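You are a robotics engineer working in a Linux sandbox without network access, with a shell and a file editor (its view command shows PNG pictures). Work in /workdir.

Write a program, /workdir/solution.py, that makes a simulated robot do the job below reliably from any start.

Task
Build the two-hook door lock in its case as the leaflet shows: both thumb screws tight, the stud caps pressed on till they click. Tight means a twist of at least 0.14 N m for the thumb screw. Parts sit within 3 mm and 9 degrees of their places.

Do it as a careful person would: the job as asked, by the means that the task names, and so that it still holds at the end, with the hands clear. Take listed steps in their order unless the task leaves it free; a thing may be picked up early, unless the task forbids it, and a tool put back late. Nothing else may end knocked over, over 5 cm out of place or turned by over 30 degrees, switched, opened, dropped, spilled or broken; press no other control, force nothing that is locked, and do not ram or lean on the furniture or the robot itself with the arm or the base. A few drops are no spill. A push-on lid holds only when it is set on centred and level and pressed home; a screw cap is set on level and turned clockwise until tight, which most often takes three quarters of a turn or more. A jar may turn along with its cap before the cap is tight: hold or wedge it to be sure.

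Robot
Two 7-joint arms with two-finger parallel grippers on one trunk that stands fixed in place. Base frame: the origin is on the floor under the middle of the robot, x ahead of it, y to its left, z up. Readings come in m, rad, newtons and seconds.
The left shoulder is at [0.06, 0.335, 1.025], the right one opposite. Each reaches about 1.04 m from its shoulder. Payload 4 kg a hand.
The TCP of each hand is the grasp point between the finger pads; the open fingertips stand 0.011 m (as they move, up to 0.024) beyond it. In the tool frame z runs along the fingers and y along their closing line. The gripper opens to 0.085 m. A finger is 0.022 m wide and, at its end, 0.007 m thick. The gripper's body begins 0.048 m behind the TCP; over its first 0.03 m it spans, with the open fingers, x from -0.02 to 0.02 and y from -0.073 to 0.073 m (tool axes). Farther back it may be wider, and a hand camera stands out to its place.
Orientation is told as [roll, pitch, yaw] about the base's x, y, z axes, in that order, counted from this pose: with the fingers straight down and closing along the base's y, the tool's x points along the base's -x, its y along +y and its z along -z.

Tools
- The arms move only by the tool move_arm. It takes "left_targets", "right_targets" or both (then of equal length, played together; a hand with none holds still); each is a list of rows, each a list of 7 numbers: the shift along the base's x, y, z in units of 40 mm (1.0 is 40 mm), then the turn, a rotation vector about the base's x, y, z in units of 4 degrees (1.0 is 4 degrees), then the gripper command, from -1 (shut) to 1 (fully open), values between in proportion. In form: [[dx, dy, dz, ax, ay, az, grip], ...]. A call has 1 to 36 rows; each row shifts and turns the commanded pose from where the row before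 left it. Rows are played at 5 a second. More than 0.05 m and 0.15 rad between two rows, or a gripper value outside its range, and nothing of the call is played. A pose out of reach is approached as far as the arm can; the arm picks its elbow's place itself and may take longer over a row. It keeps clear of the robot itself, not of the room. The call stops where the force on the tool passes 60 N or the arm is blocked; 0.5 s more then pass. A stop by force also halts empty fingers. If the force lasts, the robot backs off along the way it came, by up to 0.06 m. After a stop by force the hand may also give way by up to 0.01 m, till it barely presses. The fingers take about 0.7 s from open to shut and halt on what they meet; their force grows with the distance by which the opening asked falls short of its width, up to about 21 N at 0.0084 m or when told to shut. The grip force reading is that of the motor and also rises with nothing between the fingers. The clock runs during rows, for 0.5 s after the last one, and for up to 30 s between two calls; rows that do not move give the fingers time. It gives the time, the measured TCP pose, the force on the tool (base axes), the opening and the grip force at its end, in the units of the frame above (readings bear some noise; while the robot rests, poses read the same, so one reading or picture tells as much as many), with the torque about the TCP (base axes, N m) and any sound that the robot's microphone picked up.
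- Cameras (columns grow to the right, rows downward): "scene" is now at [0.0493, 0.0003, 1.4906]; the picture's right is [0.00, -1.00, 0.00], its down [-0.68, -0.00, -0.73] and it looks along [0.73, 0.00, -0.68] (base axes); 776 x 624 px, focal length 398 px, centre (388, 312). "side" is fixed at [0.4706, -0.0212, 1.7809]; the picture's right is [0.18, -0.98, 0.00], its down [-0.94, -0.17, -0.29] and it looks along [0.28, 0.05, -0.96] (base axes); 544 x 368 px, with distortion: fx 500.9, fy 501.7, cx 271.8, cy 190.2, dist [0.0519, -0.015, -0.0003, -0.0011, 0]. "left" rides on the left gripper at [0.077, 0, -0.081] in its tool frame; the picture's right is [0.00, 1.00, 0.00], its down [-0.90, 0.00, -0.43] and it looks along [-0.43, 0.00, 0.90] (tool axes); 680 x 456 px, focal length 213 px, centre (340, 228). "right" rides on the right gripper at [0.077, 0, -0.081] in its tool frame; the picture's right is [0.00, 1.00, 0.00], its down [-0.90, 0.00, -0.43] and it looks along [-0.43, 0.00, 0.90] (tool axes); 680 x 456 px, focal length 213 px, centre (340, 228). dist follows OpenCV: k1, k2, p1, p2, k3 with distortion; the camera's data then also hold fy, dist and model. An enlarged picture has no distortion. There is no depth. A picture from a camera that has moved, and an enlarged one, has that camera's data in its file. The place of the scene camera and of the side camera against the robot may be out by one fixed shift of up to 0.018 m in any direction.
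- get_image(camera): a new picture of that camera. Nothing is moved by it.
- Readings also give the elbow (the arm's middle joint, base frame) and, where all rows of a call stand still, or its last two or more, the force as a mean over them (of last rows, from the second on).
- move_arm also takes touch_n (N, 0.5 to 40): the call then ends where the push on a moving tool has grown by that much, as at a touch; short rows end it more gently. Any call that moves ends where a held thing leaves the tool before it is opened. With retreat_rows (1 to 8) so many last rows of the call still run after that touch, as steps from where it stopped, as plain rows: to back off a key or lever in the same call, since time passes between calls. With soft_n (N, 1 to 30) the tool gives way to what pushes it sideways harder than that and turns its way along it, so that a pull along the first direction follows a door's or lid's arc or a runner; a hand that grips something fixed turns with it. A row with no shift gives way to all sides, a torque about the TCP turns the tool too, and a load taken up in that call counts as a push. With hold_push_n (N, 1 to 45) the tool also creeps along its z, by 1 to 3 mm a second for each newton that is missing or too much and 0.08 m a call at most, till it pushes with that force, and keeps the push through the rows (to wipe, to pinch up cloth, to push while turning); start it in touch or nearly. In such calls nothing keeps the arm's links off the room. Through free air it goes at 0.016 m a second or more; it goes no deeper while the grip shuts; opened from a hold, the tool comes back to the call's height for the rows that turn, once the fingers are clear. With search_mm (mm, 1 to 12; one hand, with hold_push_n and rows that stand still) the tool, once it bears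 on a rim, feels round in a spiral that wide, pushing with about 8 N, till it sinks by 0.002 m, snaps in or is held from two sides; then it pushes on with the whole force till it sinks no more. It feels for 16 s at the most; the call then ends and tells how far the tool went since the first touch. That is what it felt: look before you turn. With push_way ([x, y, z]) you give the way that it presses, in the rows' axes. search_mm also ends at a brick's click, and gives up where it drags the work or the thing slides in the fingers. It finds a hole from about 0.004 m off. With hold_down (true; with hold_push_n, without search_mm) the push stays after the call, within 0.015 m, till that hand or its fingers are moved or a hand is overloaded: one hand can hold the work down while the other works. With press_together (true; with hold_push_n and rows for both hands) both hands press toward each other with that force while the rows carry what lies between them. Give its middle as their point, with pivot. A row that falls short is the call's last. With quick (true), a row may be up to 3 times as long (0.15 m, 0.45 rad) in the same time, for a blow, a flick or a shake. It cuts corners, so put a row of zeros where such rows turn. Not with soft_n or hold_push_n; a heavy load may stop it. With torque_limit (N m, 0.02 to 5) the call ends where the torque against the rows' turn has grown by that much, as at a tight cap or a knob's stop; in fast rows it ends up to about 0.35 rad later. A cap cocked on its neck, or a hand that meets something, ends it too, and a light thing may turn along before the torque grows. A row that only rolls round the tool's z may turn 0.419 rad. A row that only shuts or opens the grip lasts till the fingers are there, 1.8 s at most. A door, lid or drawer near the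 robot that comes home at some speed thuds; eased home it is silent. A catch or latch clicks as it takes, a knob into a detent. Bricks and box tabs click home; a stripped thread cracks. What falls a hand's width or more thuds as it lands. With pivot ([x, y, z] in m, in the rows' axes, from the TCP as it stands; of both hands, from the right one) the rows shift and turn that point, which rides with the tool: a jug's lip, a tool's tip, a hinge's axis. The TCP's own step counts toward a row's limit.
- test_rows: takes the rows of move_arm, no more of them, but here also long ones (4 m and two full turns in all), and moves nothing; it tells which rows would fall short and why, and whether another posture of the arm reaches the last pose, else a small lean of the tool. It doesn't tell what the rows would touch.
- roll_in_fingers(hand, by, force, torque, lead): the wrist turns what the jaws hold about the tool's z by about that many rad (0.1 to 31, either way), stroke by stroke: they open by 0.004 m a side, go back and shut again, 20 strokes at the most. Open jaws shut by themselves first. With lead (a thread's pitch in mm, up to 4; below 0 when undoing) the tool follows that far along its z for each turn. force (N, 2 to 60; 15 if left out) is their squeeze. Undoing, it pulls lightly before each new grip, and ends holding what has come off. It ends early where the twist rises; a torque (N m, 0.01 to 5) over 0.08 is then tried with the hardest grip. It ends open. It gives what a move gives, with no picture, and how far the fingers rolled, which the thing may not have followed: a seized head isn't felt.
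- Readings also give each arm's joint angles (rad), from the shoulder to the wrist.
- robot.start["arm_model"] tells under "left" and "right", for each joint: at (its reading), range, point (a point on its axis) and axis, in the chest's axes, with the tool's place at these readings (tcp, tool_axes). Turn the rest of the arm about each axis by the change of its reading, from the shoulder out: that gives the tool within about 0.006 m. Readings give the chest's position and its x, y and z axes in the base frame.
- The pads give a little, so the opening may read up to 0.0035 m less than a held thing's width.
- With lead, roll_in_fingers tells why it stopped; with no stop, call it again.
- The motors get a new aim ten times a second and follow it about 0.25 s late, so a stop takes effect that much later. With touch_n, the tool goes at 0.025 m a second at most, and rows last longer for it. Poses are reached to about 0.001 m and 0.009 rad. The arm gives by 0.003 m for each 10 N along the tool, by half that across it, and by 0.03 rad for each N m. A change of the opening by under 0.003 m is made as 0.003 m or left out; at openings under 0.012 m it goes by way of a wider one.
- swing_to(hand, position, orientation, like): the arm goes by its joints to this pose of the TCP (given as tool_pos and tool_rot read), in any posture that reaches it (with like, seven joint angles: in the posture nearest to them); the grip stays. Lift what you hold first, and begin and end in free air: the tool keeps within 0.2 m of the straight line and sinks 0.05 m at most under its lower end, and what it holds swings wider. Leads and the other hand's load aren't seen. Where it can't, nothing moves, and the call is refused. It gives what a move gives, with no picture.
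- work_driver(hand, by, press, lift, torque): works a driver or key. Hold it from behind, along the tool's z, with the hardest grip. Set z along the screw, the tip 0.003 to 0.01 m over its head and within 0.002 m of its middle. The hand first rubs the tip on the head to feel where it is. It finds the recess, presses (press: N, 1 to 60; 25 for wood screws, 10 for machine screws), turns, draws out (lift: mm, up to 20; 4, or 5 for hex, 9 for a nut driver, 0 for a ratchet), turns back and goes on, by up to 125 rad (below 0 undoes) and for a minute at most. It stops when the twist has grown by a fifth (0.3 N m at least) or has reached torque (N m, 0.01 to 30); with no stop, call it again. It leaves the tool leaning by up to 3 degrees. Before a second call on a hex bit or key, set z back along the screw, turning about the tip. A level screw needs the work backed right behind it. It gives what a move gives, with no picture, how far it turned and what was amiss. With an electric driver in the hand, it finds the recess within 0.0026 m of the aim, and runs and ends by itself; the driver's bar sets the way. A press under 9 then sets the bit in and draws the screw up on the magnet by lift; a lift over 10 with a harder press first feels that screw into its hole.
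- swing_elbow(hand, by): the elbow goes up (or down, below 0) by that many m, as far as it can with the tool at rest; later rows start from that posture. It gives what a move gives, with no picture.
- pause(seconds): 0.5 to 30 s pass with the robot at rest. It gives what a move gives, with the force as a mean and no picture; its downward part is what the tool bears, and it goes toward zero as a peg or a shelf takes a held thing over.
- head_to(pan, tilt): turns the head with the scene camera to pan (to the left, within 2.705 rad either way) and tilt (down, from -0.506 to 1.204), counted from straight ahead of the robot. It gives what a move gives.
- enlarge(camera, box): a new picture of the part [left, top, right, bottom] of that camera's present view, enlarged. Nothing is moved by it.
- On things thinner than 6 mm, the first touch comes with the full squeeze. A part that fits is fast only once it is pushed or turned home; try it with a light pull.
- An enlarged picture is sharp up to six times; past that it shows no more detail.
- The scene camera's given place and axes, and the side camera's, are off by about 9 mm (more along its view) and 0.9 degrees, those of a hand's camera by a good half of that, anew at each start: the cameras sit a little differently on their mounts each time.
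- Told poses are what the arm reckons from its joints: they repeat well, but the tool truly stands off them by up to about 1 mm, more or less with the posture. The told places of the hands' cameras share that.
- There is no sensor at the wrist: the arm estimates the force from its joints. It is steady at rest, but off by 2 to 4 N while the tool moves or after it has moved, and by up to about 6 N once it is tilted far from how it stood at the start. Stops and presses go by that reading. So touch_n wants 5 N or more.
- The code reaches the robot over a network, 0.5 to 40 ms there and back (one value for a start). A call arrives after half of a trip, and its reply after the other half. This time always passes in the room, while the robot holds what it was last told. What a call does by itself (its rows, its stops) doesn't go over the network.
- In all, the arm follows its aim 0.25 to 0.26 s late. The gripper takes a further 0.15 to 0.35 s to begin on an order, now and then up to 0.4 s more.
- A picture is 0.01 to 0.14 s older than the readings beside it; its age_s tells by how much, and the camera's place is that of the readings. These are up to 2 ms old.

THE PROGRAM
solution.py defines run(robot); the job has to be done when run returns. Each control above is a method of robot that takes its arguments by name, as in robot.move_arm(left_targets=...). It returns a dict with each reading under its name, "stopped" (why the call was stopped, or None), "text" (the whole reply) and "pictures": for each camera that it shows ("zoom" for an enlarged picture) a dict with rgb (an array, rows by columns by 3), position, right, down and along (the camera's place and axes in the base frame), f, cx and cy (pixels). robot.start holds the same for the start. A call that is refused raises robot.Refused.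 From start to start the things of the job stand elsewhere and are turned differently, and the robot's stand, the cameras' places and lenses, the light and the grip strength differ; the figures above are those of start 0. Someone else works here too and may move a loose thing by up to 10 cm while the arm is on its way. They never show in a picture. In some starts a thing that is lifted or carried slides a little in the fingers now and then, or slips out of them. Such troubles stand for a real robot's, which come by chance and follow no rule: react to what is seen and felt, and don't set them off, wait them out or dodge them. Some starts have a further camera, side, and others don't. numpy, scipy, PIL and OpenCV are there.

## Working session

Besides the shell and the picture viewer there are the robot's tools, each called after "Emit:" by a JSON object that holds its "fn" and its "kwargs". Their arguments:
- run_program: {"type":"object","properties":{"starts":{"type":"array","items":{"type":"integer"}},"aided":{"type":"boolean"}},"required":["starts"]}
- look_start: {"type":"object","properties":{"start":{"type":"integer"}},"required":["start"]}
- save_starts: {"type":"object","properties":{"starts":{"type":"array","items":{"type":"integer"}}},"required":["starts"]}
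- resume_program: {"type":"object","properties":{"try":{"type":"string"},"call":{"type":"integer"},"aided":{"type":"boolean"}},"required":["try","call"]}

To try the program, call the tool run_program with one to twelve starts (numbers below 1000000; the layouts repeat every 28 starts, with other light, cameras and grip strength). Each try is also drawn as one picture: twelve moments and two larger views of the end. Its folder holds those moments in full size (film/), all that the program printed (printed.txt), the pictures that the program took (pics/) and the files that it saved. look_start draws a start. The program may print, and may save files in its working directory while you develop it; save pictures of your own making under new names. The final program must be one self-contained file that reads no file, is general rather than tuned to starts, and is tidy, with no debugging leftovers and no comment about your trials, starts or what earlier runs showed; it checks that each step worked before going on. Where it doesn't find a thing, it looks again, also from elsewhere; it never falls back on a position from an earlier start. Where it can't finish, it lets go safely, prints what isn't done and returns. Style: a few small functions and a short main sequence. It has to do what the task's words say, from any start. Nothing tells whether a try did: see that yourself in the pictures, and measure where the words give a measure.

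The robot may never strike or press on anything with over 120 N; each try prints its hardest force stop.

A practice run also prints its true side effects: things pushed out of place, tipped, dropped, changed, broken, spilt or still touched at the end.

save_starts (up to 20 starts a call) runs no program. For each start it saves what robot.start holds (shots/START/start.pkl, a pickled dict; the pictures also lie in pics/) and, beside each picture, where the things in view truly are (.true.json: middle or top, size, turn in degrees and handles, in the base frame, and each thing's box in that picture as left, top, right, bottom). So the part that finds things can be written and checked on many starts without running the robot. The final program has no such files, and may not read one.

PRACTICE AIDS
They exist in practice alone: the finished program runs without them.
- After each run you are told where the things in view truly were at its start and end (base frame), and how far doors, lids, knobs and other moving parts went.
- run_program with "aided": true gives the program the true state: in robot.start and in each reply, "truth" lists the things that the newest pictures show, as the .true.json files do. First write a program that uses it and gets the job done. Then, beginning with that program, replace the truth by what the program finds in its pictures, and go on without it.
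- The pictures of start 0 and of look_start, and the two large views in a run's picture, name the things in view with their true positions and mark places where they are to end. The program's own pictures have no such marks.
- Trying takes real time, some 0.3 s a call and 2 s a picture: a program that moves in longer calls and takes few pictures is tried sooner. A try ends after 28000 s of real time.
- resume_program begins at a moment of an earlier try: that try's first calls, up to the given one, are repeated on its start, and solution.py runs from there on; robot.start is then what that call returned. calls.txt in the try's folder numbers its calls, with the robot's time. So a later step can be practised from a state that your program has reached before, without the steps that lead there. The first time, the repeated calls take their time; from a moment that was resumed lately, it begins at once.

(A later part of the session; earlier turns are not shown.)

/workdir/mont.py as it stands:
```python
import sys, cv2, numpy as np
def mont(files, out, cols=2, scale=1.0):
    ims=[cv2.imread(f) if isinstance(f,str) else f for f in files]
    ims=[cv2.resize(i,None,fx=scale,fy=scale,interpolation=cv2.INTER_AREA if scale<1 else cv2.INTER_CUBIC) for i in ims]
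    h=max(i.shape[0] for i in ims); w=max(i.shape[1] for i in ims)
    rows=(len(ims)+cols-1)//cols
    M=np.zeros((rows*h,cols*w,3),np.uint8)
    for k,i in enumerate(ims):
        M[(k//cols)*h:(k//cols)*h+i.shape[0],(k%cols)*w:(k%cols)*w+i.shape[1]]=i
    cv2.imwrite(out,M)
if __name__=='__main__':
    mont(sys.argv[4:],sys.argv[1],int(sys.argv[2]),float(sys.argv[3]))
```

Emit:
{"fn": "run_program", "kwargs": {"starts": [1,6,8,3], "aided": true}}

```text
start 1: the program ran to its end; ended at 1728 s after 1132 calls; force stops 0; side effects: none; picture: runs/024_start1/film.png
truly, at the start (base frame, m): lock case middle [0.689, -0.089, 0.754], turned -86.0 degrees; lock hook middle [0.532, 0.236, 0.748], turned 54.0 degrees; guide block middle [0.808, 0.047, 0.748], turned 85.0 degrees; lock hook middle [0.645, 0.084, 0.748], turned 36.0 degrees; guide block middle [0.6, 0.009, 0.748], turned -9.0 degrees; drive hub middle [0.721, 0.093, 0.748], turned -179.0 degrees; strike plunger middle [0.673, 0.375, 0.745], turned 137.0 degrees; detent block middle [0.646, 0.204, 0.747], turned 115.0 degrees; drive bar middle [0.707, 0.23, 0.753], turned -88.0 degrees; faceplate middle [0.524, -0.097, 0.749], turned -99.0 degrees; lock cover middle [0.784, 0.232, 0.764], turned -88.0 degrees; square spindle middle [0.785, -0.355, 0.765], turned -90.0 degrees; backplate middle [0.754, -0.459, 0.744], turned -1.0 degrees; key cylinder middle [0.779, -0.034, 0.751], turned 39.0 degrees; thumb lever middle [0.552, -0.352, 0.748], turned 51.0 degrees; pull handle middle [0.644, -0.321, 0.761], turned -84.0 degrees
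truly, at the end (base frame, m): lock case middle [0.55, 0.051, 0.754], turned 90.0 degrees; lock hook middle [0.532, 0.236, 0.748], turned 54.0 degrees; guide block middle [0.556, 0.049, 0.747], turned 31.0 degrees; lock hook middle [0.623, 0.177, 0.748], turned 26.0 degrees; guide block middle [0.526, 0.019, 0.751], turned 90.0 degrees; drive hub middle [0.673, 0.035, 0.748], turned -150.0 degrees; strike plunger middle [0.57, 0.021, 0.748], turned 90.0 degrees; detent block middle [0.562, 0.079, 0.75], turned -90.0 degrees; drive bar middle [0.707, 0.23, 0.753], turned -88.0 degrees; faceplate middle [0.585, -0.359, 0.749], turned 90.0 degrees; lock cover middle [0.784, 0.232, 0.764], turned -88.0 degrees; square spindle middle [0.785, -0.355, 0.765], turned -90.0 degrees; backplate middle [0.754, -0.459, 0.744], turned -1.0 degrees; key cylinder middle [0.779, -0.034, 0.751], turned 39.0 degrees; thumb lever middle [0.552, -0.352, 0.748], turned 51.0 degrees; pull handle middle [0.644, -0.321, 0.761], turned -84.0 degrees
Trouble: staged drop.
Trouble: staged drop.
Trouble: staged drop.
Trouble: the fingers did not close on the guide.
Trouble: staged drop.
Trouble: no hand can take the guide.
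Trouble: no hand can take the guide there.
Trouble: staged drop.
Trouble: the hub slipped out of the fingers.
Trouble: the hub does not go in.
Trouble: the hub does not go in.

start 6: the program ran to its end; ended at 1565 s after 930 calls; force stops 0; side effects: none; picture: runs/024_start6/film.png
truly, at the start (base frame, m): lock case middle [0.694, -0.2, 0.754], turned -88.0 degrees; lock hook middle [0.784, -0.113, 0.748], turned 10.0 degrees; guide block middle [0.644, 0.2, 0.748], turned 106.0 degrees; lock hook middle [0.538, 0.111, 0.748], turned 13.0 degrees; guide block middle [0.497, -0.052, 0.748], turned -93.0 degrees; drive hub middle [0.531, 0.202, 0.748], turned 76.0 degrees; strike plunger middle [0.605, -0.127, 0.745], turned 145.0 degrees; detent block middle [0.565, 0.265, 0.747], turned -32.0 degrees; drive bar middle [0.683, 0.094, 0.753], turned -99.0 degrees; faceplate middle [0.547, -0.156, 0.749], turned -88.0 degrees; lock cover middle [0.759, 0.082, 0.764], turned -99.0 degrees; square spindle middle [0.785, -0.455, 0.765], turned -90.0 degrees; backplate middle [0.719, -0.43, 0.744], turned -96.0 degrees; key cylinder middle [0.633, -0.308, 0.751], turned 171.0 degrees; thumb lever middle [0.867, -0.428, 0.748], turned 109.0 degrees; pull handle middle [0.654, -0.523, 0.761], turned -84.0 degrees
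truly, at the end (base frame, m): lock case middle [0.694, -0.2, 0.754], turned -88.0 degrees; lock hook middle [0.784, -0.113, 0.748], turned 10.0 degrees; guide block middle [0.644, 0.2, 0.748], turned 106.0 degrees; lock hook middle [0.675, -0.148, 0.751], turned -88.0 degrees; guide block middle [0.497, -0.052, 0.748], turned -93.0 degrees; drive hub middle [0.696, -0.2, 0.751], turned -87.0 degrees; strike plunger middle [0.673, -0.173, 0.748], turned -88.0 degrees; detent block middle [0.565, 0.265, 0.747], turned -32.0 degrees; drive bar middle [0.698, -0.197, 0.759], turned 93.0 degrees; faceplate middle [0.679, -0.201, 0.752], turned -88.0 degrees; lock cover middle [0.579, 0.057, 0.754], turned -86.0 degrees; square spindle middle [0.785, -0.455, 0.765], turned -90.0 degrees; backplate middle [0.719, -0.43, 0.744], turned -96.0 degrees; key cylinder middle [0.633, -0.308, 0.751], turned 171.0 degrees; thumb lever middle [0.867, -0.428, 0.748], turned 109.0 degrees; pull handle middle [0.654, -0.523, 0.761], turned -84.0 degrees
Trouble: the hook is not as it was.
Trouble: the hook is not as it was.
Trouble: the hook is not as it was.
Trouble: the hook is not as it was.
Trouble: staged drop.
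Trouble: no hand can take the bar there.
Trouble: no hand can take the bar there.
Trouble: no hand can take the bar there.
Trouble: staged drop.
Trouble: staged drop.
Trouble: the fingers did not close on the cover.
Trouble: the fingers did not close on the cover.
Trouble: the cover slipped out of the fingers.

start 8: the program ran to its end; ended at 1072 s after 788 calls; force stops 0; side effects: none; picture: runs/024_start8/film.png
truly, at the start (base frame, m): lock case middle [0.688, -0.133, 0.754], turned -91.0 degrees; lock hook middle [0.501, 0.045, 0.748], turned 176.0 degrees; guide block middle [0.544, 0.1, 0.748], turned -140.0 degrees; lock hook middle [0.63, 0.093, 0.748], turned -61.0 degrees; guide block middle [0.733, 0.261, 0.748], turned 51.0 degrees; drive hub middle [0.616, -0.059, 0.748], turned 36.0 degrees; strike plunger middle [0.535, 0.236, 0.745], turned 64.0 degrees; detent block middle [0.617, 0.018, 0.747], turned -62.0 degrees; drive bar middle [0.704, 0.099, 0.753], turned -90.0 degrees; faceplate middle [0.558, -0.102, 0.749], turned -92.0 degrees; lock cover middle [0.847, 0.161, 0.76], turned -20.0 degrees; square spindle middle [0.785, -0.455, 0.765], turned -90.0 degrees; backplate middle [0.702, -0.35, 0.744], turned 71.0 degrees; key cylinder middle [0.622, -0.298, 0.751], turned 63.0 degrees; thumb lever middle [0.904, -0.427, 0.748], turned -112.0 degrees; pull handle middle [0.625, -0.497, 0.761], turned 172.0 degrees
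truly, at the end (base frame, m): lock case middle [0.67, -0.13, 0.754], turned 80.0 degrees; lock hook middle [0.501, 0.045, 0.748], turned 176.0 degrees; guide block middle [0.544, 0.1, 0.748], turned -140.0 degrees; lock hook middle [0.63, 0.093, 0.748], turned -61.0 degrees; guide block middle [0.733, 0.261, 0.748], turned 51.0 degrees; drive hub middle [0.616, -0.059, 0.748], turned 36.0 degrees; strike plunger middle [0.535, 0.236, 0.745], turned 64.0 degrees; detent block middle [0.617, 0.018, 0.747], turned -62.0 degrees; drive bar middle [0.704, 0.099, 0.753], turned -90.0 degrees; faceplate middle [0.558, -0.102, 0.749], turned -92.0 degrees; lock cover middle [0.653, -0.132, 0.779], turned 70.0 degrees; square spindle middle [0.785, -0.455, 0.765], turned -90.0 degrees; backplate middle [0.702, -0.35, 0.744], turned 71.0 degrees; key cylinder middle [0.622, -0.298, 0.751], turned 63.0 degrees; thumb lever middle [0.904, -0.427, 0.748], turned -112.0 degrees; pull handle middle [0.625, -0.497, 0.761], turned 172.0 degrees
Trouble: the cover is not as it was.
Trouble: staged drop.
Trouble: the fingers did not close on the cover.
Trouble: the cover is not as it was.
Trouble: the cover was not found.
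Trouble: the cover was not found.
Trouble: the cover was not found.
Trouble: the cover was not found.
Trouble: the cover was not found.
Trouble: the cover was not found.
Trouble: the cover was not found.
Trouble: the cover was not found.
Trouble: the cover was not found.
Trouble: the cover was not found.
Trouble: the cover was not found.
Trouble: the cover was not found.
Trouble: the backplate was not found.
Trouble: the backplate was not found.
Trouble: the backplate was not found.
Trouble: the backplate was not found.
Trouble: the cover was not found.
Trouble: the cover was not found.
Trouble: the cover was not found.
Trouble: the cover was not found.
Trouble: the cover was not found.
Trouble: the cover was not found.
Trouble: the cover was not found.
Trouble: the cover was not found.
Trouble: the cover was not found.
Trouble: the cover was not found.
Trouble: the cover was not found.
Trouble: the cover was not found.

start 3: the program ran to its end; ended at 1472 s after 865 calls; force stops 1, the hardest at 60 N; side effects: none; picture: runs/024_start3/film.png
truly, at the start (base frame, m): lock case middle [0.718, 0.086, 0.754], turned -83.0 degrees; lock hook middle [0.617, -0.013, 0.748], turned 6.0 degrees; guide block middle [0.563, 0.454, 0.748], turned -103.0 degrees; lock hook middle [0.598, 0.379, 0.748], turned 93.0 degrees; guide block middle [0.609, 0.216, 0.748], turned 11.0 degrees; drive hub middle [0.798, 0.183, 0.748], turned -37.0 degrees; strike plunger middle [0.636, 0.169, 0.745], turned 57.0 degrees; detent block middle [0.523, 0.253, 0.747], turned -108.0 degrees; drive bar middle [0.692, 0.329, 0.753], turned -86.0 degrees; faceplate middle [0.527, 0.062, 0.749], turned -94.0 degrees; lock cover middle [0.84, 0.362, 0.762],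 turned -32.0 degrees; square spindle middle [0.785, -0.255, 0.765], turned -90.0 degrees; backplate middle [0.693, -0.172, 0.744], turned 79.0 degrees; key cylinder middle [0.578, -0.242, 0.751], turned -153.0 degrees; thumb lever middle [0.608, -0.299, 0.748], turned 78.0 degrees; pull handle middle [0.764, -0.373, 0.761], turned -91.0 degrees
truly, at the end (base frame, m): lock case middle [0.6, 0.0, 0.754], turned 100.0 degrees; lock hook middle [0.598, 0.305, 0.748], turned -90.0 degrees; guide block middle [0.563, 0.454, 0.748], turned -103.0 degrees; lock hook middle [0.598, 0.379, 0.748], turned 93.0 degrees; guide block middle [0.609, 0.216, 0.748], turned 11.0 degrees; drive hub middle [0.6, -0.001, 0.751], turned 100.0 degrees; strike plunger middle [0.636, 0.169, 0.745], turned 57.0 degrees; detent block middle [0.523, 0.253, 0.747], turned -108.0 degrees; drive bar middle [0.692, 0.329, 0.753], turned -86.0 degrees; faceplate middle [0.527, 0.062, 0.749], turned -94.0 degrees; lock cover middle [0.598, -0.001, 0.775], turned 100.0 degrees; square spindle middle [0.605, 0.0, 0.764], turned 9.0 degrees; backplate middle [0.595, -0.002, 0.768], turned 100.0 degrees; key cylinder middle [0.609, -0.032, 0.775], turned 101.0 degrees; thumb lever middle [0.604, 0.01, 0.781], turned 98.0 degrees; pull handle middle [0.583, -0.004, 0.794], turned 100.0 degrees
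Trouble: staged drop.
Trouble: staged drop.
Trouble: the spindle is not as it was.
Trouble: the lever is not as it was.
Trouble: staged drop.
Trouble: staged drop.
Trouble: the handle slipped out of the fingers.
Trouble: the right arm was stopped.
```

```bash
cd /workdir; for s in 1 6; do echo == $s; grep -E "STEP|TROUBLE|SURVEY|SEARCH|TRUTH|PICK|SETDOWN|RESULT|pressed F|reach F" runs/024_start$s/log.txt | grep -v "TRUTH dropped" | cut -c1-190; done
```

```text
== 1
0s c0 o0 STEP 1 get_ready
44s c32 o0 STEP 2 survey
67s c56 o0 SURVEY wanted 22 found 22
67s c56 o0 STEP 3 set_up_case
67s c56 o0 PICK guide [600.9   9.1 740. ] [  0.   0. 169.]
124s c69 o1   SETDOWN guide [ 610. -200.  740.] [  0.   0. 120.]
136s c78 o2 PICK faceplate [530.1 -98.9 740. ] [ -0.   -0.  -98.8]
160s c87 o3   SETDOWN faceplate [ 580. -360.  740.] [ 0.  0. 90.]
183s c96 o4 PICK case [690.3 -90.2 740. ] [  0.    0.  -85.6]
195s c103 o5   SETDOWN case [550.  50. 740.] [ 0.  0. 90.]
218s c111 o6 STEP 4 fit_part plunger
218s c111 o6 PICK plunger [674.6 376.  740. ] [  0.   0. 137.]
257s c133 o7 TROUBLE staged drop
277s c159 o7 SURVEY wanted ['plunger'] found []
297s c180 o8 SEARCH plunger [540.  11.] found (array([558.1,  39.5, 753.7]), array([ 0.  , -0.24,  0.97]), 20) 20s
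297s c181 o8 TRUTH searched [([558.0, 40.0, 753.0], 20.0, 13)]
297s c181 o8 PICK plunger [558.6  38.3 748.4] [-13.5  -2.5  19.7]
347s c196 o9   SETDOWN plunger [670. -20. 740.] [  -0.   -0. -150.]
368s c204 o10 PICK plunger [669.9 -19.8 740. ] [  -0.   -0. -150.]
424s c229 o15 RESULT plunger True
424s c229 o15 STEP 5 fit_part detent
424s c229 o15 PICK detent [647.6 203.7 740. ] [  0.    0.  116.1]
461s c250 o16 TROUBLE staged drop
473s c271 o16 SURVEY wanted ['detent'] found []
490s c292 o17 SEARCH detent [555.  64.] found (array([555.8,  88.6, 755.6]), array([-0.05, -0.01,  1.  ]), 91) 24s
490s c293 o17 TRUTH searched [([555.0, 89.0, 755.0], 91.0, 0)]
490s c293 o17 PICK detent [555.9  88.2 749. ] [-2.6  2.1 90.8]
532s c301 o18   SETDOWN detent [640. 190. 740.] [  0.   0. 180.]
547s c309 o19 PICK detent [640.7 190.2 740. ] [  0.   0. 180.]
584s c331 o24 RESULT detent True
584s c331 o24 STEP 6 fit_part guide
584s c331 o24 PICK guide [ 610.1 -199.9  740. ] [  0.   0. 120.]
612s c347 o25 TROUBLE staged drop
634s c373 o25 SURVEY wanted ['guide', 'hook', 'rack'] found [('hook', '[614.3 186.  740. ] [ 0.   0.  26.4]'), ('rack', '[760.7 231.4 740. ] [ 0.   0.  91.5]'), ('guide', '[860.6 163.5 740. 
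682s c403 o28 SEARCH guide [552.  50.] found (array([539.6,  72.1, 752.9]), array([-1.  ,  0.01,  0.01]), -62) 30s
682s c404 o28 TRUTH searched [([808.0, 47.0, 748.0], 85.0, 0), ([539.0, 72.0, 752.0], 70.0, 90)]
682s c404 o28 PICK guide [541.9  79.7 752.8] [ 81.5  59.4 -81.7]
730s c413 o29   SETDOWN guide [670.   40.  744.6] [ 17.3  29.9 -58.3]
746s c423 o30 PICK guide [669.6  41.3 740. ] [  0.   0. -60.]
803s c449 o35 RESULT guide True
803s c449 o35 STEP 7 fit_part guide
803s c449 o35 PICK guide [809.8  46.2 740. ] [ 0.   0.  85.6]
823s c457 o36    reach False level -0.5->-0.5 gap 3.5 off [-0.4 -0.4 -3.9 -0.  -0.1 -0.2]
823s c457 o36 TROUBLE the fingers did not close on the guide
858s c487 o36 SURVEY wanted ['guide'] found [('guide', '[809.5  45.8 740. ] [ 0.   0.  85.7]')]
869s c491 o37 PICK guide [808.3  46.5 740.2] [ 0.   0.  84.8]
915s c509 o38 TROUBLE staged drop
930s c533 o38 SURVEY wanted ['guide'] found [('guide', '[ 844.4 -247.1  744. ] [-69.4  69.1 -69.1]')]
939s c548 o39 SEARCH guide [ 852. -247.] found (array([ 851.2, -248.2,  747.6]), array([ 0.01, -0.99, -0.14]), -93) 18s
939s c549 o39 TRUTH searched [([552.0, 51.0, 747.0], 23.0, 90), ([526.0, 19.0, 751.0], 89.0, 0)]
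939s c549 o39 TROUBLE no hand can take the guide
979s c572 o39 SURVEY wanted ['guide', 'rack'] found [('rack', '[760.2 231.  740. ] [ 0.   0.  91.4]')]
999s c593 o40 SEARCH guide [543.  34.] found (array([552.8,  51.1, 747.6]), array([-0.06, -1.  ,  0.07]), -157) 27s
999s c594 o40 TRUTH searched [([552.0, 51.0, 747.0], 23.0, 90), ([526.0, 19.0, 751.0], 89.0, 0)]
999s c594 o40 PICK guide [549.8  58.4 747. ] [ -18.   109.9 -116.4]
999s c594 o40 TROUBLE no hand can take the guide there
999s c594 o40 RESULT guide False
999s c594 o40 STEP 8 fit_part hub
999s c594 o40 PICK hub [721.7  97.7 740. ] [  -0.    -0.  -178.8]
1053s c607 o41 TROUBLE staged drop
1077s c634 o41 SURVEY wanted ['guide', 'hub'] found []
1096s c655 o42 SEARCH hub [542.  71.] found (array([536.6,  36.5, 758.6]), array([ 0.1 , -0.3 ,  0.95]), 62) 18s
1096s c656 o42 TRUTH searched [([536.0, 37.0, 758.0], 62.0, 19)]
1128s c678 o42 SURVEY wanted ['guide'] found [('guide', '[ 849.  -248.1  740. ] [ 0.   0.  88.2]')]
1176s c710 o43 SURVEY wanted ['guide', 'rack'] found [('rack', '[760.3 231.5 740. ] [ 0.   0.  91.6]'), ('guide', '[ 567.6 -593.5  740. ] [0.  0.  0.4]')]
1188s c715 o44 PICK hub [543.9  33.5 752.2] [-12.3 -14.8  60.7]
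1217s c729 o45   SETDOWN hub [670.  40. 740.] [  -0.   -0. -150.]
1218s c730 o45 TROUBLE the hub slipped out of the fingers
1247s c759 o45 SURVEY wanted ['guide', 'hub'] found [('hub', '[592.1  51.6 740. ] [  0.    0.  -31.4]')]
1265s c780 o46 SEARCH hub [595.  56.] found (array([595. ,  56.1, 750.6]), array([-0.12, -0.06,  0.99]), -32) 22s
1265s c781 o46 TRUTH searched [([595.0, 56.0, 750.0], -31.0, 8)]
1300s c803 o46 SURVEY wanted ['guide'] found []
1319s c826 o46 SURVEY wanted ['guide', 'rack'] found [('rack', '[760.6 231.2 740. ] [ 0.   0.  91.6]')]
1319s c826 o46 PICK hub [591.   51.4 742.5] [ -1.3   7.7 -31.4]
1348s c840 o47   SETDOWN hub [670.  40. 740.] [0. 0. 0.]
1359s c848 o48 PICK hub [670.4  39.3 740. ] [0. 0. 0.]
1393s c865 o51    pressed False [-0.9 -1.4  7.1 -0.2  0.3 -0.3] [-1.4, -1.1, 11.8]
1402s c873 o53    pressed False [-0.9 -1.9  7.  -0.2  0.   0.2] [-2.9, 1.6, 11.1]
1414s c884 o55    pressed False [-1.  -1.3  7.2 -0.3 -0.1 -0.3] [-2.2, -0.4, 10.5]
1423s c892 o57    pressed False [-0.8 -1.3  7.2 -0.2  0.1  0.2] [-2.5, 1.1, 12.7]
1431s c900 o59    pressed False [-0.9 -0.9  7.4 -0.1  0.1 -0.1] [-2.7, 1.8, 11.9]
1440s c908 o61    pressed False [-0.8 -0.5  7.4 -0.2 -0.1  0.1] [-4.0, 2.0, 12.4]
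1448s c916 o63    pressed False [-0.5 -0.9  7.4 -0.1  0.2  0.2] [-4.0, 0.5, 11.4]
1462s c928 o65    pressed False [-0.6 -0.7  7.1 -0.7  0.   0.3] [-2.6, 1.1, 11.1]
1474s c938 o67    pressed False [-0.6 -1.   7.4 -0.3  0.2 -0.1] [-3.1, 0.5, 10.7]
1483s c947 o69    pressed False [-0.9 -0.9  7.6 -0.2 -0.1 -0.2] [-3.3, 1.0, 12.0]
1486s c949 o69 TROUBLE the hub does not go in
1486s c949 o69   SETDOWN hub [670.  40. 740.] [  -0.   -0. -150.]
1539s c984 o70 SURVEY wanted ['guide', 'hub'] found [('hub', '[670.4  40.  740. ] [  -0.    -0.  -149.6]')]
1570s c1014 o71 SURVEY wanted ['guide'] found [('guide', '[ 862.  -254.1  740. ] [ 0.   0.  -6.8]')]
1577s c1017 o72 PICK hub [669.9  40.7 740.2] [  -0.    -0.  -149.9]
1626s c1045 o75    pressed False [-0.3 -1.6  7.8 -0.3 -0.1  0.2] [-4.8, 1.4, 12.3]
1636s c1054 o77    pressed False [-0.1 -0.8  7.6 -0.4 -0.1 -0.3] [-1.2, 1.9, 10.8]
1646s c1063 o79    pressed False [-0.6 -1.1  8.  -0.5  0.4  0.2] [-2.7, 0.2, 10.6]
1656s c1072 o81    pressed False [-0.5 -1.1  7.9 -0.2  0.3  0.3] [-2.1, -0.3, 10.7]
1664s c1080 o83    pressed False [-0.4 -0.9  7.7 -0.5  0.2  0.3] [-3.7, -0.3, 12.1]
1672s c1088 o85    pressed False [-0.7 -0.9  7.8 -0.2  0.2 -0.2] [-3.6, 1.2, 11.1]
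1681s c1096 o87    pressed False [-0.6 -0.4  7.8 -0.1  0.2 -0.2] [-3.9, 1.2, 10.4]
1689s c1104 o89    pressed False [-0.6 -0.6  7.9 -0.4  0.2  0.2] [-3.9, -0.1, 11.2]
1700s c1114 o91    pressed False [-0.3 -1.   8.  -0.2  0.2  0.2] [-1.7, 2.7, 11.7]
1708s c1122 o93    pressed False [-0.7 -0.5  8.1 -0.5  0.1 -0.3] [-3.3, 1.2, 12.2]
1711s c1124 o93 TROUBLE the hub does not go in
1711s c1124 o93 RESULT hub False
1711s c1124 o93   SETDOWN hub [670.  40. 740.] [  -0.   -0. -150.]
== 6
0s c0 o0 STEP 1 get_ready
45s c31 o0 STEP 2 survey
68s c55 o0 SURVEY wanted 22 found 22
68s c55 o0 STEP 3 set_up_case
68s c55 o0 STEP 4 fit_part plunger
68s c55 o0 PICK plunger [ 605.7 -126.1  740. ] [  0.    0.  145.6]
136s c85 o5 RESULT plunger True
136s c85 o5 STEP 5 fit_part hub
136s c85 o5 PICK hub [536.6 204.5 740. ] [ 0.   0.  75.4]
182s c110 o10 RESULT hub True
182s c110 o10 STEP 6 fit_part hook
182s c110 o10 PICK hook [531.6 121.3 740. ] [ 0.   0.  12.7]
222s c132 o15 RESULT hook True
222s c132 o15 STEP 7 fit_part hook
222s c132 o15 PICK hook [ 778.8 -101.6  740. ] [0.  0.  9.6]
235s c137 o16 TROUBLE the hook is not as it was
279s c173 o16 SURVEY wanted ['hook', 'screw', 'rack'] found [('hook', '[ 778.6 -101.7  740. ] [0.  0.  9.9]'), ('screw', '[ 571.5 -136.   749.9] [-79.4  62.1  79.4]'), ('rack', '[736.   84.5
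300s c180 o18 PICK hook [ 777.7 -102.1  740.5] [ 0.  0. 10.]
318s c185 o19 TROUBLE the hook is not as it was
351s c213 o19 SURVEY wanted ['detent', 'hook', 'faceplate', 'rack'] found [('hook', '[ 779.3 -105.   740. ] [ 0.   0.  10.2]'), ('detent', '[566.7 264.5 753.2] [ 49.2 173.2   0. ]'), ('facep
401s c233 o22 PICK hook [ 777.5 -101.6  740.9] [0.  0.  9.8]
419s c238 o23 TROUBLE the hook is not as it was
454s c266 o23 SURVEY wanted ['hook', 'rack'] found [('hook', '[ 778.1 -101.9  740. ] [0.  0.  9.6]'), ('rack', '[736.4  84.3 740. ] [ 0.  0. 81.]')]
460s c268 o24 PICK hook [ 777.6 -101.8  741. ] [0.  0.  9.8]
477s c274 o25 TROUBLE the hook is not as it was
477s c274 o25 RESULT hook False
480s c275 o25 STEP 8 fit_part bar
480s c275 o25 PICK bar [684.4  93.3 751.6] [-0.1 -0.6 81.2]
519s c291 o26 TROUBLE staged drop
556s c325 o26 SURVEY wanted ['bar'] found [('bar', '[746.8 132.6 739.8] [ -1.2   0.5 170.7]')]
568s c341 o27 SEARCH bar [747. 133.] found False 18s
568s c342 o27 TRUTH searched [([692.0, -197.0, 763.0], 87.0, 42)]
596s c358 o28 SEARCH bar [ 689. -164.] found (array([ 693.1, -203. ,  764.9]), array([-0.07,  0.65,  0.75]), 87) 20s
596s c359 o28 TRUTH searched [([692.0, -197.0, 763.0], 87.0, 42)]
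596s c359 o28 PICK bar [ 691.1 -203.1  762.6] [29.8 33.9 82.1]
596s c359 o28 TROUBLE no hand can take the bar there
634s c382 o28 SURVEY wanted ['faceplate'] found [('faceplate', '[ 552.4 -154.7  740. ] [  0.    0.  -87.8]')]
653s c387 o29 PICK bar [ 691.1 -203.1  762.6] [29.8 33.9 82.1]
653s c387 o29 TROUBLE no hand can take the bar there
683s c414 o29 PICK bar [ 691.1 -203.1  762.6] [29.8 33.9 82.1]
683s c414 o29 TROUBLE no hand can take the bar there
683s c414 o29 RESULT bar False
683s c414 o29 STEP 9 fit_part faceplate
683s c414 o29 PICK faceplate [ 553.3 -155.6  740.1] [  0.    0.  -87.8]
708s c427 o30 TROUBLE staged drop
742s c460 o30 SURVEY wanted ['bar', 'faceplate'] found [('bar', '[833.5  89.5 748.1] [-1.8  1.4 91.4]')]
770s c476 o31 SEARCH bar [833.  90.] found False 15s
770s c477 o31 TRUTH searched [([692.0, -197.0, 763.0], 87.0, 42)]
796s c494 o32 SEARCH faceplate [ 714. -225.] found (array([ 716.9, -199.3,  773.2]), array([-0.01, -0.15,  0.99]), -83) 29s
796s c495 o32 TRUTH searched [([716.0, -200.0, 771.0], -83.0, 9)]
842s c518 o32 SURVEY wanted ['bar'] found [('bar', '[724.5  45.4 740.2] [ -1.2  -0.1 170.8]')]
860s c538 o33 SEARCH bar [724.  45.] found False 17s
860s c539 o33 TRUTH searched [([692.0, -197.0, 763.0], 87.0, 42)]
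891s c561 o33 SURVEY wanted ['bar'] found [('bar', '[747.3 127.  740.9] [-1.5  1.  81. ]')]
903s c577 o34 SEARCH bar [747. 127.] found (array([830.4,  63.7, 748.9]), array([0.14, 0.83, 0.54]), 98) 16s
903s c578 o34 TRUTH searched [([692.0, -197.0, 763.0], 87.0, 42)]
903s c578 o34 PICK faceplate [ 720.4 -198.7  763.5] [ -6.6   6.7 -82.3]
940s c589 o35   SETDOWN faceplate [600.  60. 740.] [ -0.  -0. -90.]
951s c595 o36 PICK faceplate [599.   59.3 740. ] [ -0.  -0. -90.]
986s c614 o41 RESULT faceplate True
986s c614 o41 STEP 10 fit_part cover
986s c614 o41 PICK cover [760.6  81.8 751.7] [ -0.2   0.1 -98.9]
1026s c634 o42 TROUBLE staged drop
1065s c670 o42 SURVEY wanted ['lock', 'cover'] found [('lock', '[ 695.9 -201.7  740. ] [  0.    0.  -87.6]')]
1098s c685 o43 SEARCH cover [ 689. -181.] found (array([ 692.6, -203.8,  784.3]), array([-0.03, -0.19,  0.98]), -80) 28s
1098s c686 o43 TRUTH searched [([692.0, -205.0, 782.0], -80.0, 11)]
1098s c686 o43 PICK cover [ 689.9 -203.8  770.6] [ -8.    9.  -79.2]
1155s c695 o44 TROUBLE the fingers did not close on the cover
1186s c724 o44 SURVEY wanted ['lock', 'bar', 'cover'] found [('bar', '[731.3  44.3 739.8] [ -0.4  -0.7 171.1]')]
1231s c744 o45 SEARCH bar [731.  44.] found False 18s
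1231s c745 o45 TRUTH searched [([698.0, -197.0, 759.0], 93.0, 41)]
1260s c762 o46 SEARCH cover [ 693. -204.] found (array([ 703.1, -202.4,  782.1]), array([-0.03, -0.19,  0.98]), -80) 28s
1260s c763 o46 TRUTH searched [([702.0, -203.0, 780.0], -80.0, 11)]
1306s c786 o46 SURVEY wanted ['bar'] found [('bar', '[737.4 134.2 740.5] [ -2.5  -2.2 170.2]')]
1319s c802 o47 SEARCH bar [737. 134.] found False 18s
1319s c803 o47 TRUTH searched [([698.0, -197.0, 759.0], 93.0, 41)]
1356s c828 o47 SURVEY wanted ['lock', 'bar'] found [('lock', '[ 694.7 -200.7  740. ] [  0.    0.  -87.8]'), ('bar', '[724.   45.3 742. ] [ -2.7  -6.2 169.7]')]
1380s c848 o48 SEARCH bar [724.  45.] found (array([746.5, 126.8, 749.8]), array([-0.01,  0.15,  0.99]), 171) 18s
1380s c849 o48 TRUTH searched [([698.0, -197.0, 759.0], 93.0, 41)]
1380s c849 o48 PICK cover [ 700.4 -202.4  768.4] [ -8.1   9.  -79.9]
1421s c859 o49 TROUBLE the fingers did not close on the cover
1447s c887 o49 SURVEY wanted ['lock', 'cover'] found [('cover', '[ 706.7 -206.5  750.9] [ 1.9 -2.2 99.8]'), ('lock', '[ 693.9 -199.6  740. ] [  0.    0.  -87.8]')]
1483s c902 o50 SEARCH cover [ 707. -207.] found (array([ 706.9, -201.9,  781.3]), array([-0.02, -0.19,  0.98]), -81) 27s
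1483s c903 o50 TRUTH searched [([706.0, -203.0, 779.0], -81.0, 11)]
1483s c903 o50 PICK cover [ 704.2 -202.   767.6] [ -8.2   8.9 -80.1]
1520s c910 o51   SETDOWN cover [580.  60. 740.] [ -0.  -0. -90.]
1531s c917 o52 PICK cover [580.4  60.1 740. ] [ -0.  -0. -90.]
1562s c928 o53 TROUBLE the cover slipped out of the fingers
1562s c928 o53 RESULT cover False
```

```bash
cd /workdir && for s in 8 3; do echo == $s; grep -E "STEP|TROUBLE|SURVEY|SEARCH|TRUTH|PICK|SETDOWN|RESULT|pressed F|reach F|text" runs/024_start$s/log.txt | grep -v "TRUTH dropped" | cut -c1-190 | head -$([ $s = 8 ] && echo 32 || echo 90); done; python mont.py tmp/m.png 3 .7 runs/024_start6/o016.jpg runs/024_start6/o017.jpg runs/024_start6/o019.jpg runs/024_start8/o00[2-7].jpg
```

```text
== 8
0s c0 o0 STEP 1 get_ready
43s c32 o0 STEP 2 survey
66s c56 o0 SURVEY wanted 22 found 22
66s c56 o0 STEP 3 set_up_case
66s c56 o0 PICK case [ 688.9 -133.2  740. ] [ -0.  -0. -91.]
103s c66 o1   SETDOWN case [ 670. -130.  740.] [ 0.  0. 80.]
124s c74 o2 STEP 4 fit_part cover
124s c74 o2 PICK cover [846.8 157.4 746.8] [-10.7   1.9 -20.4]
139s c81 o3 TROUBLE the cover is not as it was
172s c114 o3 SURVEY wanted ['cover'] found [('cover', '[833.4 227.3 742. ] [ -0.7   3.2 155.9]')]
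190s c130 o4 SEARCH cover [833. 228.] found (array([857.5, 215.9, 755.5]), array([-0.01,  0.  ,  1.  ]), -23) 24s
190s c131 o4 TRUTH searched [([857.0, 216.0, 754.0], -23.0, 0)]
190s c131 o4 PICK cover [857.4 216.  741.5] [  0.3   0.4 -23.4]
228s c139 o5   SETDOWN cover [620. 220. 740.] [ 0.  0. 60.]
246s c149 o6 PICK cover [619.4 220.1 740. ] [ 0.  0. 60.]
268s c163 o7 TROUBLE staged drop
289s c187 o7 SURVEY wanted ['lock', 'cover'] found [('lock', '[ 670.8 -130.5  740. ] [ 0.   0.  80.1]'), ('cover', '[ 654.6 -139.6  749.8] [ 1.1 -1.5 69.4]')]
318s c202 o8 SEARCH cover [ 654. -140.] found (array([ 656.1, -133.3,  780. ]), array([ 0.04, -0.19,  0.98]), 69) 29s
318s c203 o8 TRUTH searched [([655.0, -133.0, 779.0], 69.0, 11)]
318s c203 o8 PICK cover [ 658.8 -133.8  766.3] [-8.4 -8.7 68.8]
375s c214 o9 TROUBLE the fingers did not close on the cover
406s c242 o9 SURVEY wanted ['lock', 'cover'] found [('cover', '[ 651.  -143.7  740.2] [-0.7 -6.5 69.2]'), ('lock', '[450.4 -78.  740. ] [ -0.  -0. -90.]')]
436s c246 o10 PICK cover [ 652.2 -146.5  740. ] [ 0.   0.  69.4]
440s c249 o11 TROUBLE the cover is not as it was
440s c249 o11 RESULT cover False
444s c250 o11 STEP 5 fit_part screw
444s c250 o11 TROUBLE the cover was not found
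475s c283 o11 SURVEY wanted ['lock'] found []
475s c283 o11 TROUBLE the cover was not found
503s c305 o11 TROUBLE the cover was not found
520s c328 o11 SURVEY wanted ['lock'] found [('lock', '[ 670.9 -130.5  740. ] [ 0.  0. 80.]')]
520s c328 o11 TROUBLE the cover was not found
== 3
0s c0 o0 STEP 1 get_ready
43s c31 o0 STEP 2 survey
65s c55 o0 SURVEY wanted 22 found 22
65s c55 o0 STEP 3 set_up_case
65s c55 o0 PICK hook [609.9  -0.3 740. ] [0.  0.  6.1]
108s c67 o1   SETDOWN hook [610. 310. 740.] [ -0.  -0. -90.]
129s c76 o2 PICK case [718.   86.7 740. ] [  0.    0.  -83.2]
148s c86 o3   SETDOWN case [600.   0. 740.] [  0.   0. 100.]
169s c94 o4 STEP 4 fit_part hub
169s c94 o4 PICK hub [794.7 179.  740. ] [  0.    0.  -36.2]
210s c110 o5 TROUBLE staged drop
232s c137 o5 SURVEY wanted ['hub'] found []
241s c152 o6 SEARCH hub [601.  -4.] found (array([605.1, -36.3, 756.9]), array([-0.01,  0.  ,  1.  ]), 114) 22s
241s c153 o6 TRUTH searched [([605.0, -37.0, 756.0], 114.0, 0)]
241s c153 o6 PICK hub [610.2 -34.  748.4] [ -0.3   0.4 114.2]
289s c168 o7   SETDOWN hub [700.  70. 740.] [0. 0. 0.]
307s c176 o8 PICK hub [700.1  70.3 740. ] [0. 0. 0.]
366s c202 o13 RESULT hub True
366s c202 o13 STEP 5 fit_part cover
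366s c202 o13 PICK cover [840.6 363.4 745.3] [  1.4   2.8 -32.5]
434s c235 o18 RESULT cover True
434s c235 o18 STEP 6 fit_part backplate
434s c235 o18 PICK backplate [ 693.1 -171.3  740. ] [ 0.  0. 79.]
492s c266 o23 RESULT backplate True
492s c266 o23 STEP 7 fit_part spindle
492s c266 o23 PICK spindle [ 785.2 -254.5  744. ] [ 0.   0.  89.6]
522s c281 o24 TROUBLE staged drop
547s c307 o24 SURVEY wanted ['faceplate', 'spindle'] found [('faceplate', '[531.9  61.5 740. ] [ -0.   -0.  -94.4]'), ('spindle', '[476.7 116.8 744. ] [ 69.2  69.3 -69.2]')]
599s c327 o26 PICK spindle [475.2  73.3 744. ] [-69.1  69.4  69.1]
632s c339 o27 TROUBLE the spindle is not as it was
654s c364 o27 SURVEY wanted ['spindle'] found []
670s c384 o28 SEARCH spindle [474.  94.] found False 15s
670s c385 o28 TRUTH searched [([593.0, -9.0, 777.0], -2.0, 90)]
704s c410 o28 SURVEY wanted ['spindle'] found []
711s c425 o29 SEARCH spindle [612. -69.] found (array([592.9,  -8.9, 777.3]), array([-1.  ,  0.03,  0.01]), -70) 16s
711s c426 o29 TRUTH searched [([593.0, -9.0, 777.0], -2.0, 90)]
711s c426 o29 PICK spindle [608.    6.5 777.1] [ 99.7  40.5 -99.9]
749s c437 o30   SETDOWN spindle [700.  70. 740.] [ 0.  0. 90.]
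775s c449 o31 PICK spindle [700.2  70.4 740. ] [ 0.  0. 90.]
835s c481 o36 RESULT spindle True
835s c481 o36 STEP 8 fit_part lever
835s c481 o36 PICK lever [ 606.5 -307.8  740. ] [ 0.   0.  77.7]
849s c490 o37 TROUBLE the lever is not as it was
870s c515 o37 SURVEY wanted ['faceplate', 'lever'] found [('lever', '[ 616.8 -209.3  740. ] [ 0.   0.  85.7]'), ('faceplate', '[532.   61.7 740. ] [ -0.   -0.  -94.4]')]
907s c530 o39 PICK lever [ 617.  -209.7  740.3] [ 0.   0.  86.7]
946s c549 o40 TROUBLE staged drop
968s c575 o40 SURVEY wanted ['lever'] found [('lever', '[670.3  24.  740. ] [ 0.  0. 51.]')]
984s c582 o41 PICK lever [670.7  24.1 740.2] [ 0.   0.  51.1]
1016s c602 o46 RESULT lever True
1016s c602 o46 STEP 9 fit_part cylinder
1016s c602 o46 PICK cylinder [ 577.7 -241.8  740. ] [ 0.  0. -0.]
1057s c623 o47 TROUBLE staged drop
1094s c657 o47 SURVEY wanted ['cylinder'] found []
1102s c672 o48 SEARCH cylinder [604.  -7.] found (array([610.2, -42.5, 783.8]), array([0.01, 0.  , 1.  ]), 92) 25s
1102s c673 o48 TRUTH searched [([611.0, -43.0, 784.0], -87.0, 0)]
1102s c673 o48 PICK cylinder [610.2 -42.4 772.8] [ 0.6 -0.3 92.4]
1146s c681 o49   SETDOWN cylinder [ 700. -140.  740.] [ 0.  0. 90.]
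1158s c688 o50 PICK cylinder [ 700.4 -139.9  740. ] [ 0.  0. 90.]
1198s c712 o55 RESULT cylinder True
1198s c712 o55 STEP 10 fit_part handle
1198s c712 o55 PICK handle [ 764.4 -372.3  740. ] [ 0.   0.  88.9]
1222s c722 o56   text: move_arm stopped in row 5 (right hand): the held thing left the tool; the commanded pose is now the measured one
1222s c722 o56 TROUBLE the handle slipped out of the fingers
1246s c748 o56 SURVEY wanted ['faceplate', 'handle'] found [('handle', '[ 763.6 -371.8  740. ] [ 0.   0.  89.3]'), ('faceplate', '[531.8  61.7 740. ] [ -0.   -0.  -94.4]')]
1284s c761 o58 PICK handle [ 763.9 -372.   740.1] [ 0.   0.  89.3]
1343s c789 o63 RESULT handle True
1343s c789 o63 STEP 11 fit_part cap
1343s c789 o63 PICK cap [ 550.2 -147.7  740. ] [ 0.  0. 15.]
1382s c803 o64   text: move_arm stopped in row 6 (right hand): the force on the tool passed its limit at 60 N (the readings are from after the stop); the commanded pose is now the measured o
1382s c803 o64 TROUBLE the right arm was stopped
1382s c803 o64   SETDOWN cap [ 550. -170.  740.] [ -0.  -0. -90.]
1425s c836 o65 SURVEY wanted ['cap'] found [('cap', '[ 550.4 -168.7  740. ] [ 0.   0.  -0.1]')]
1430s c838 o66 PICK cap [ 550.4 -168.9  740.2] [ 0.   0.  -0.3]
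1458s c855 o69   text: move_arm heard: snap
1472s c865 o71 RESULT cap True
```

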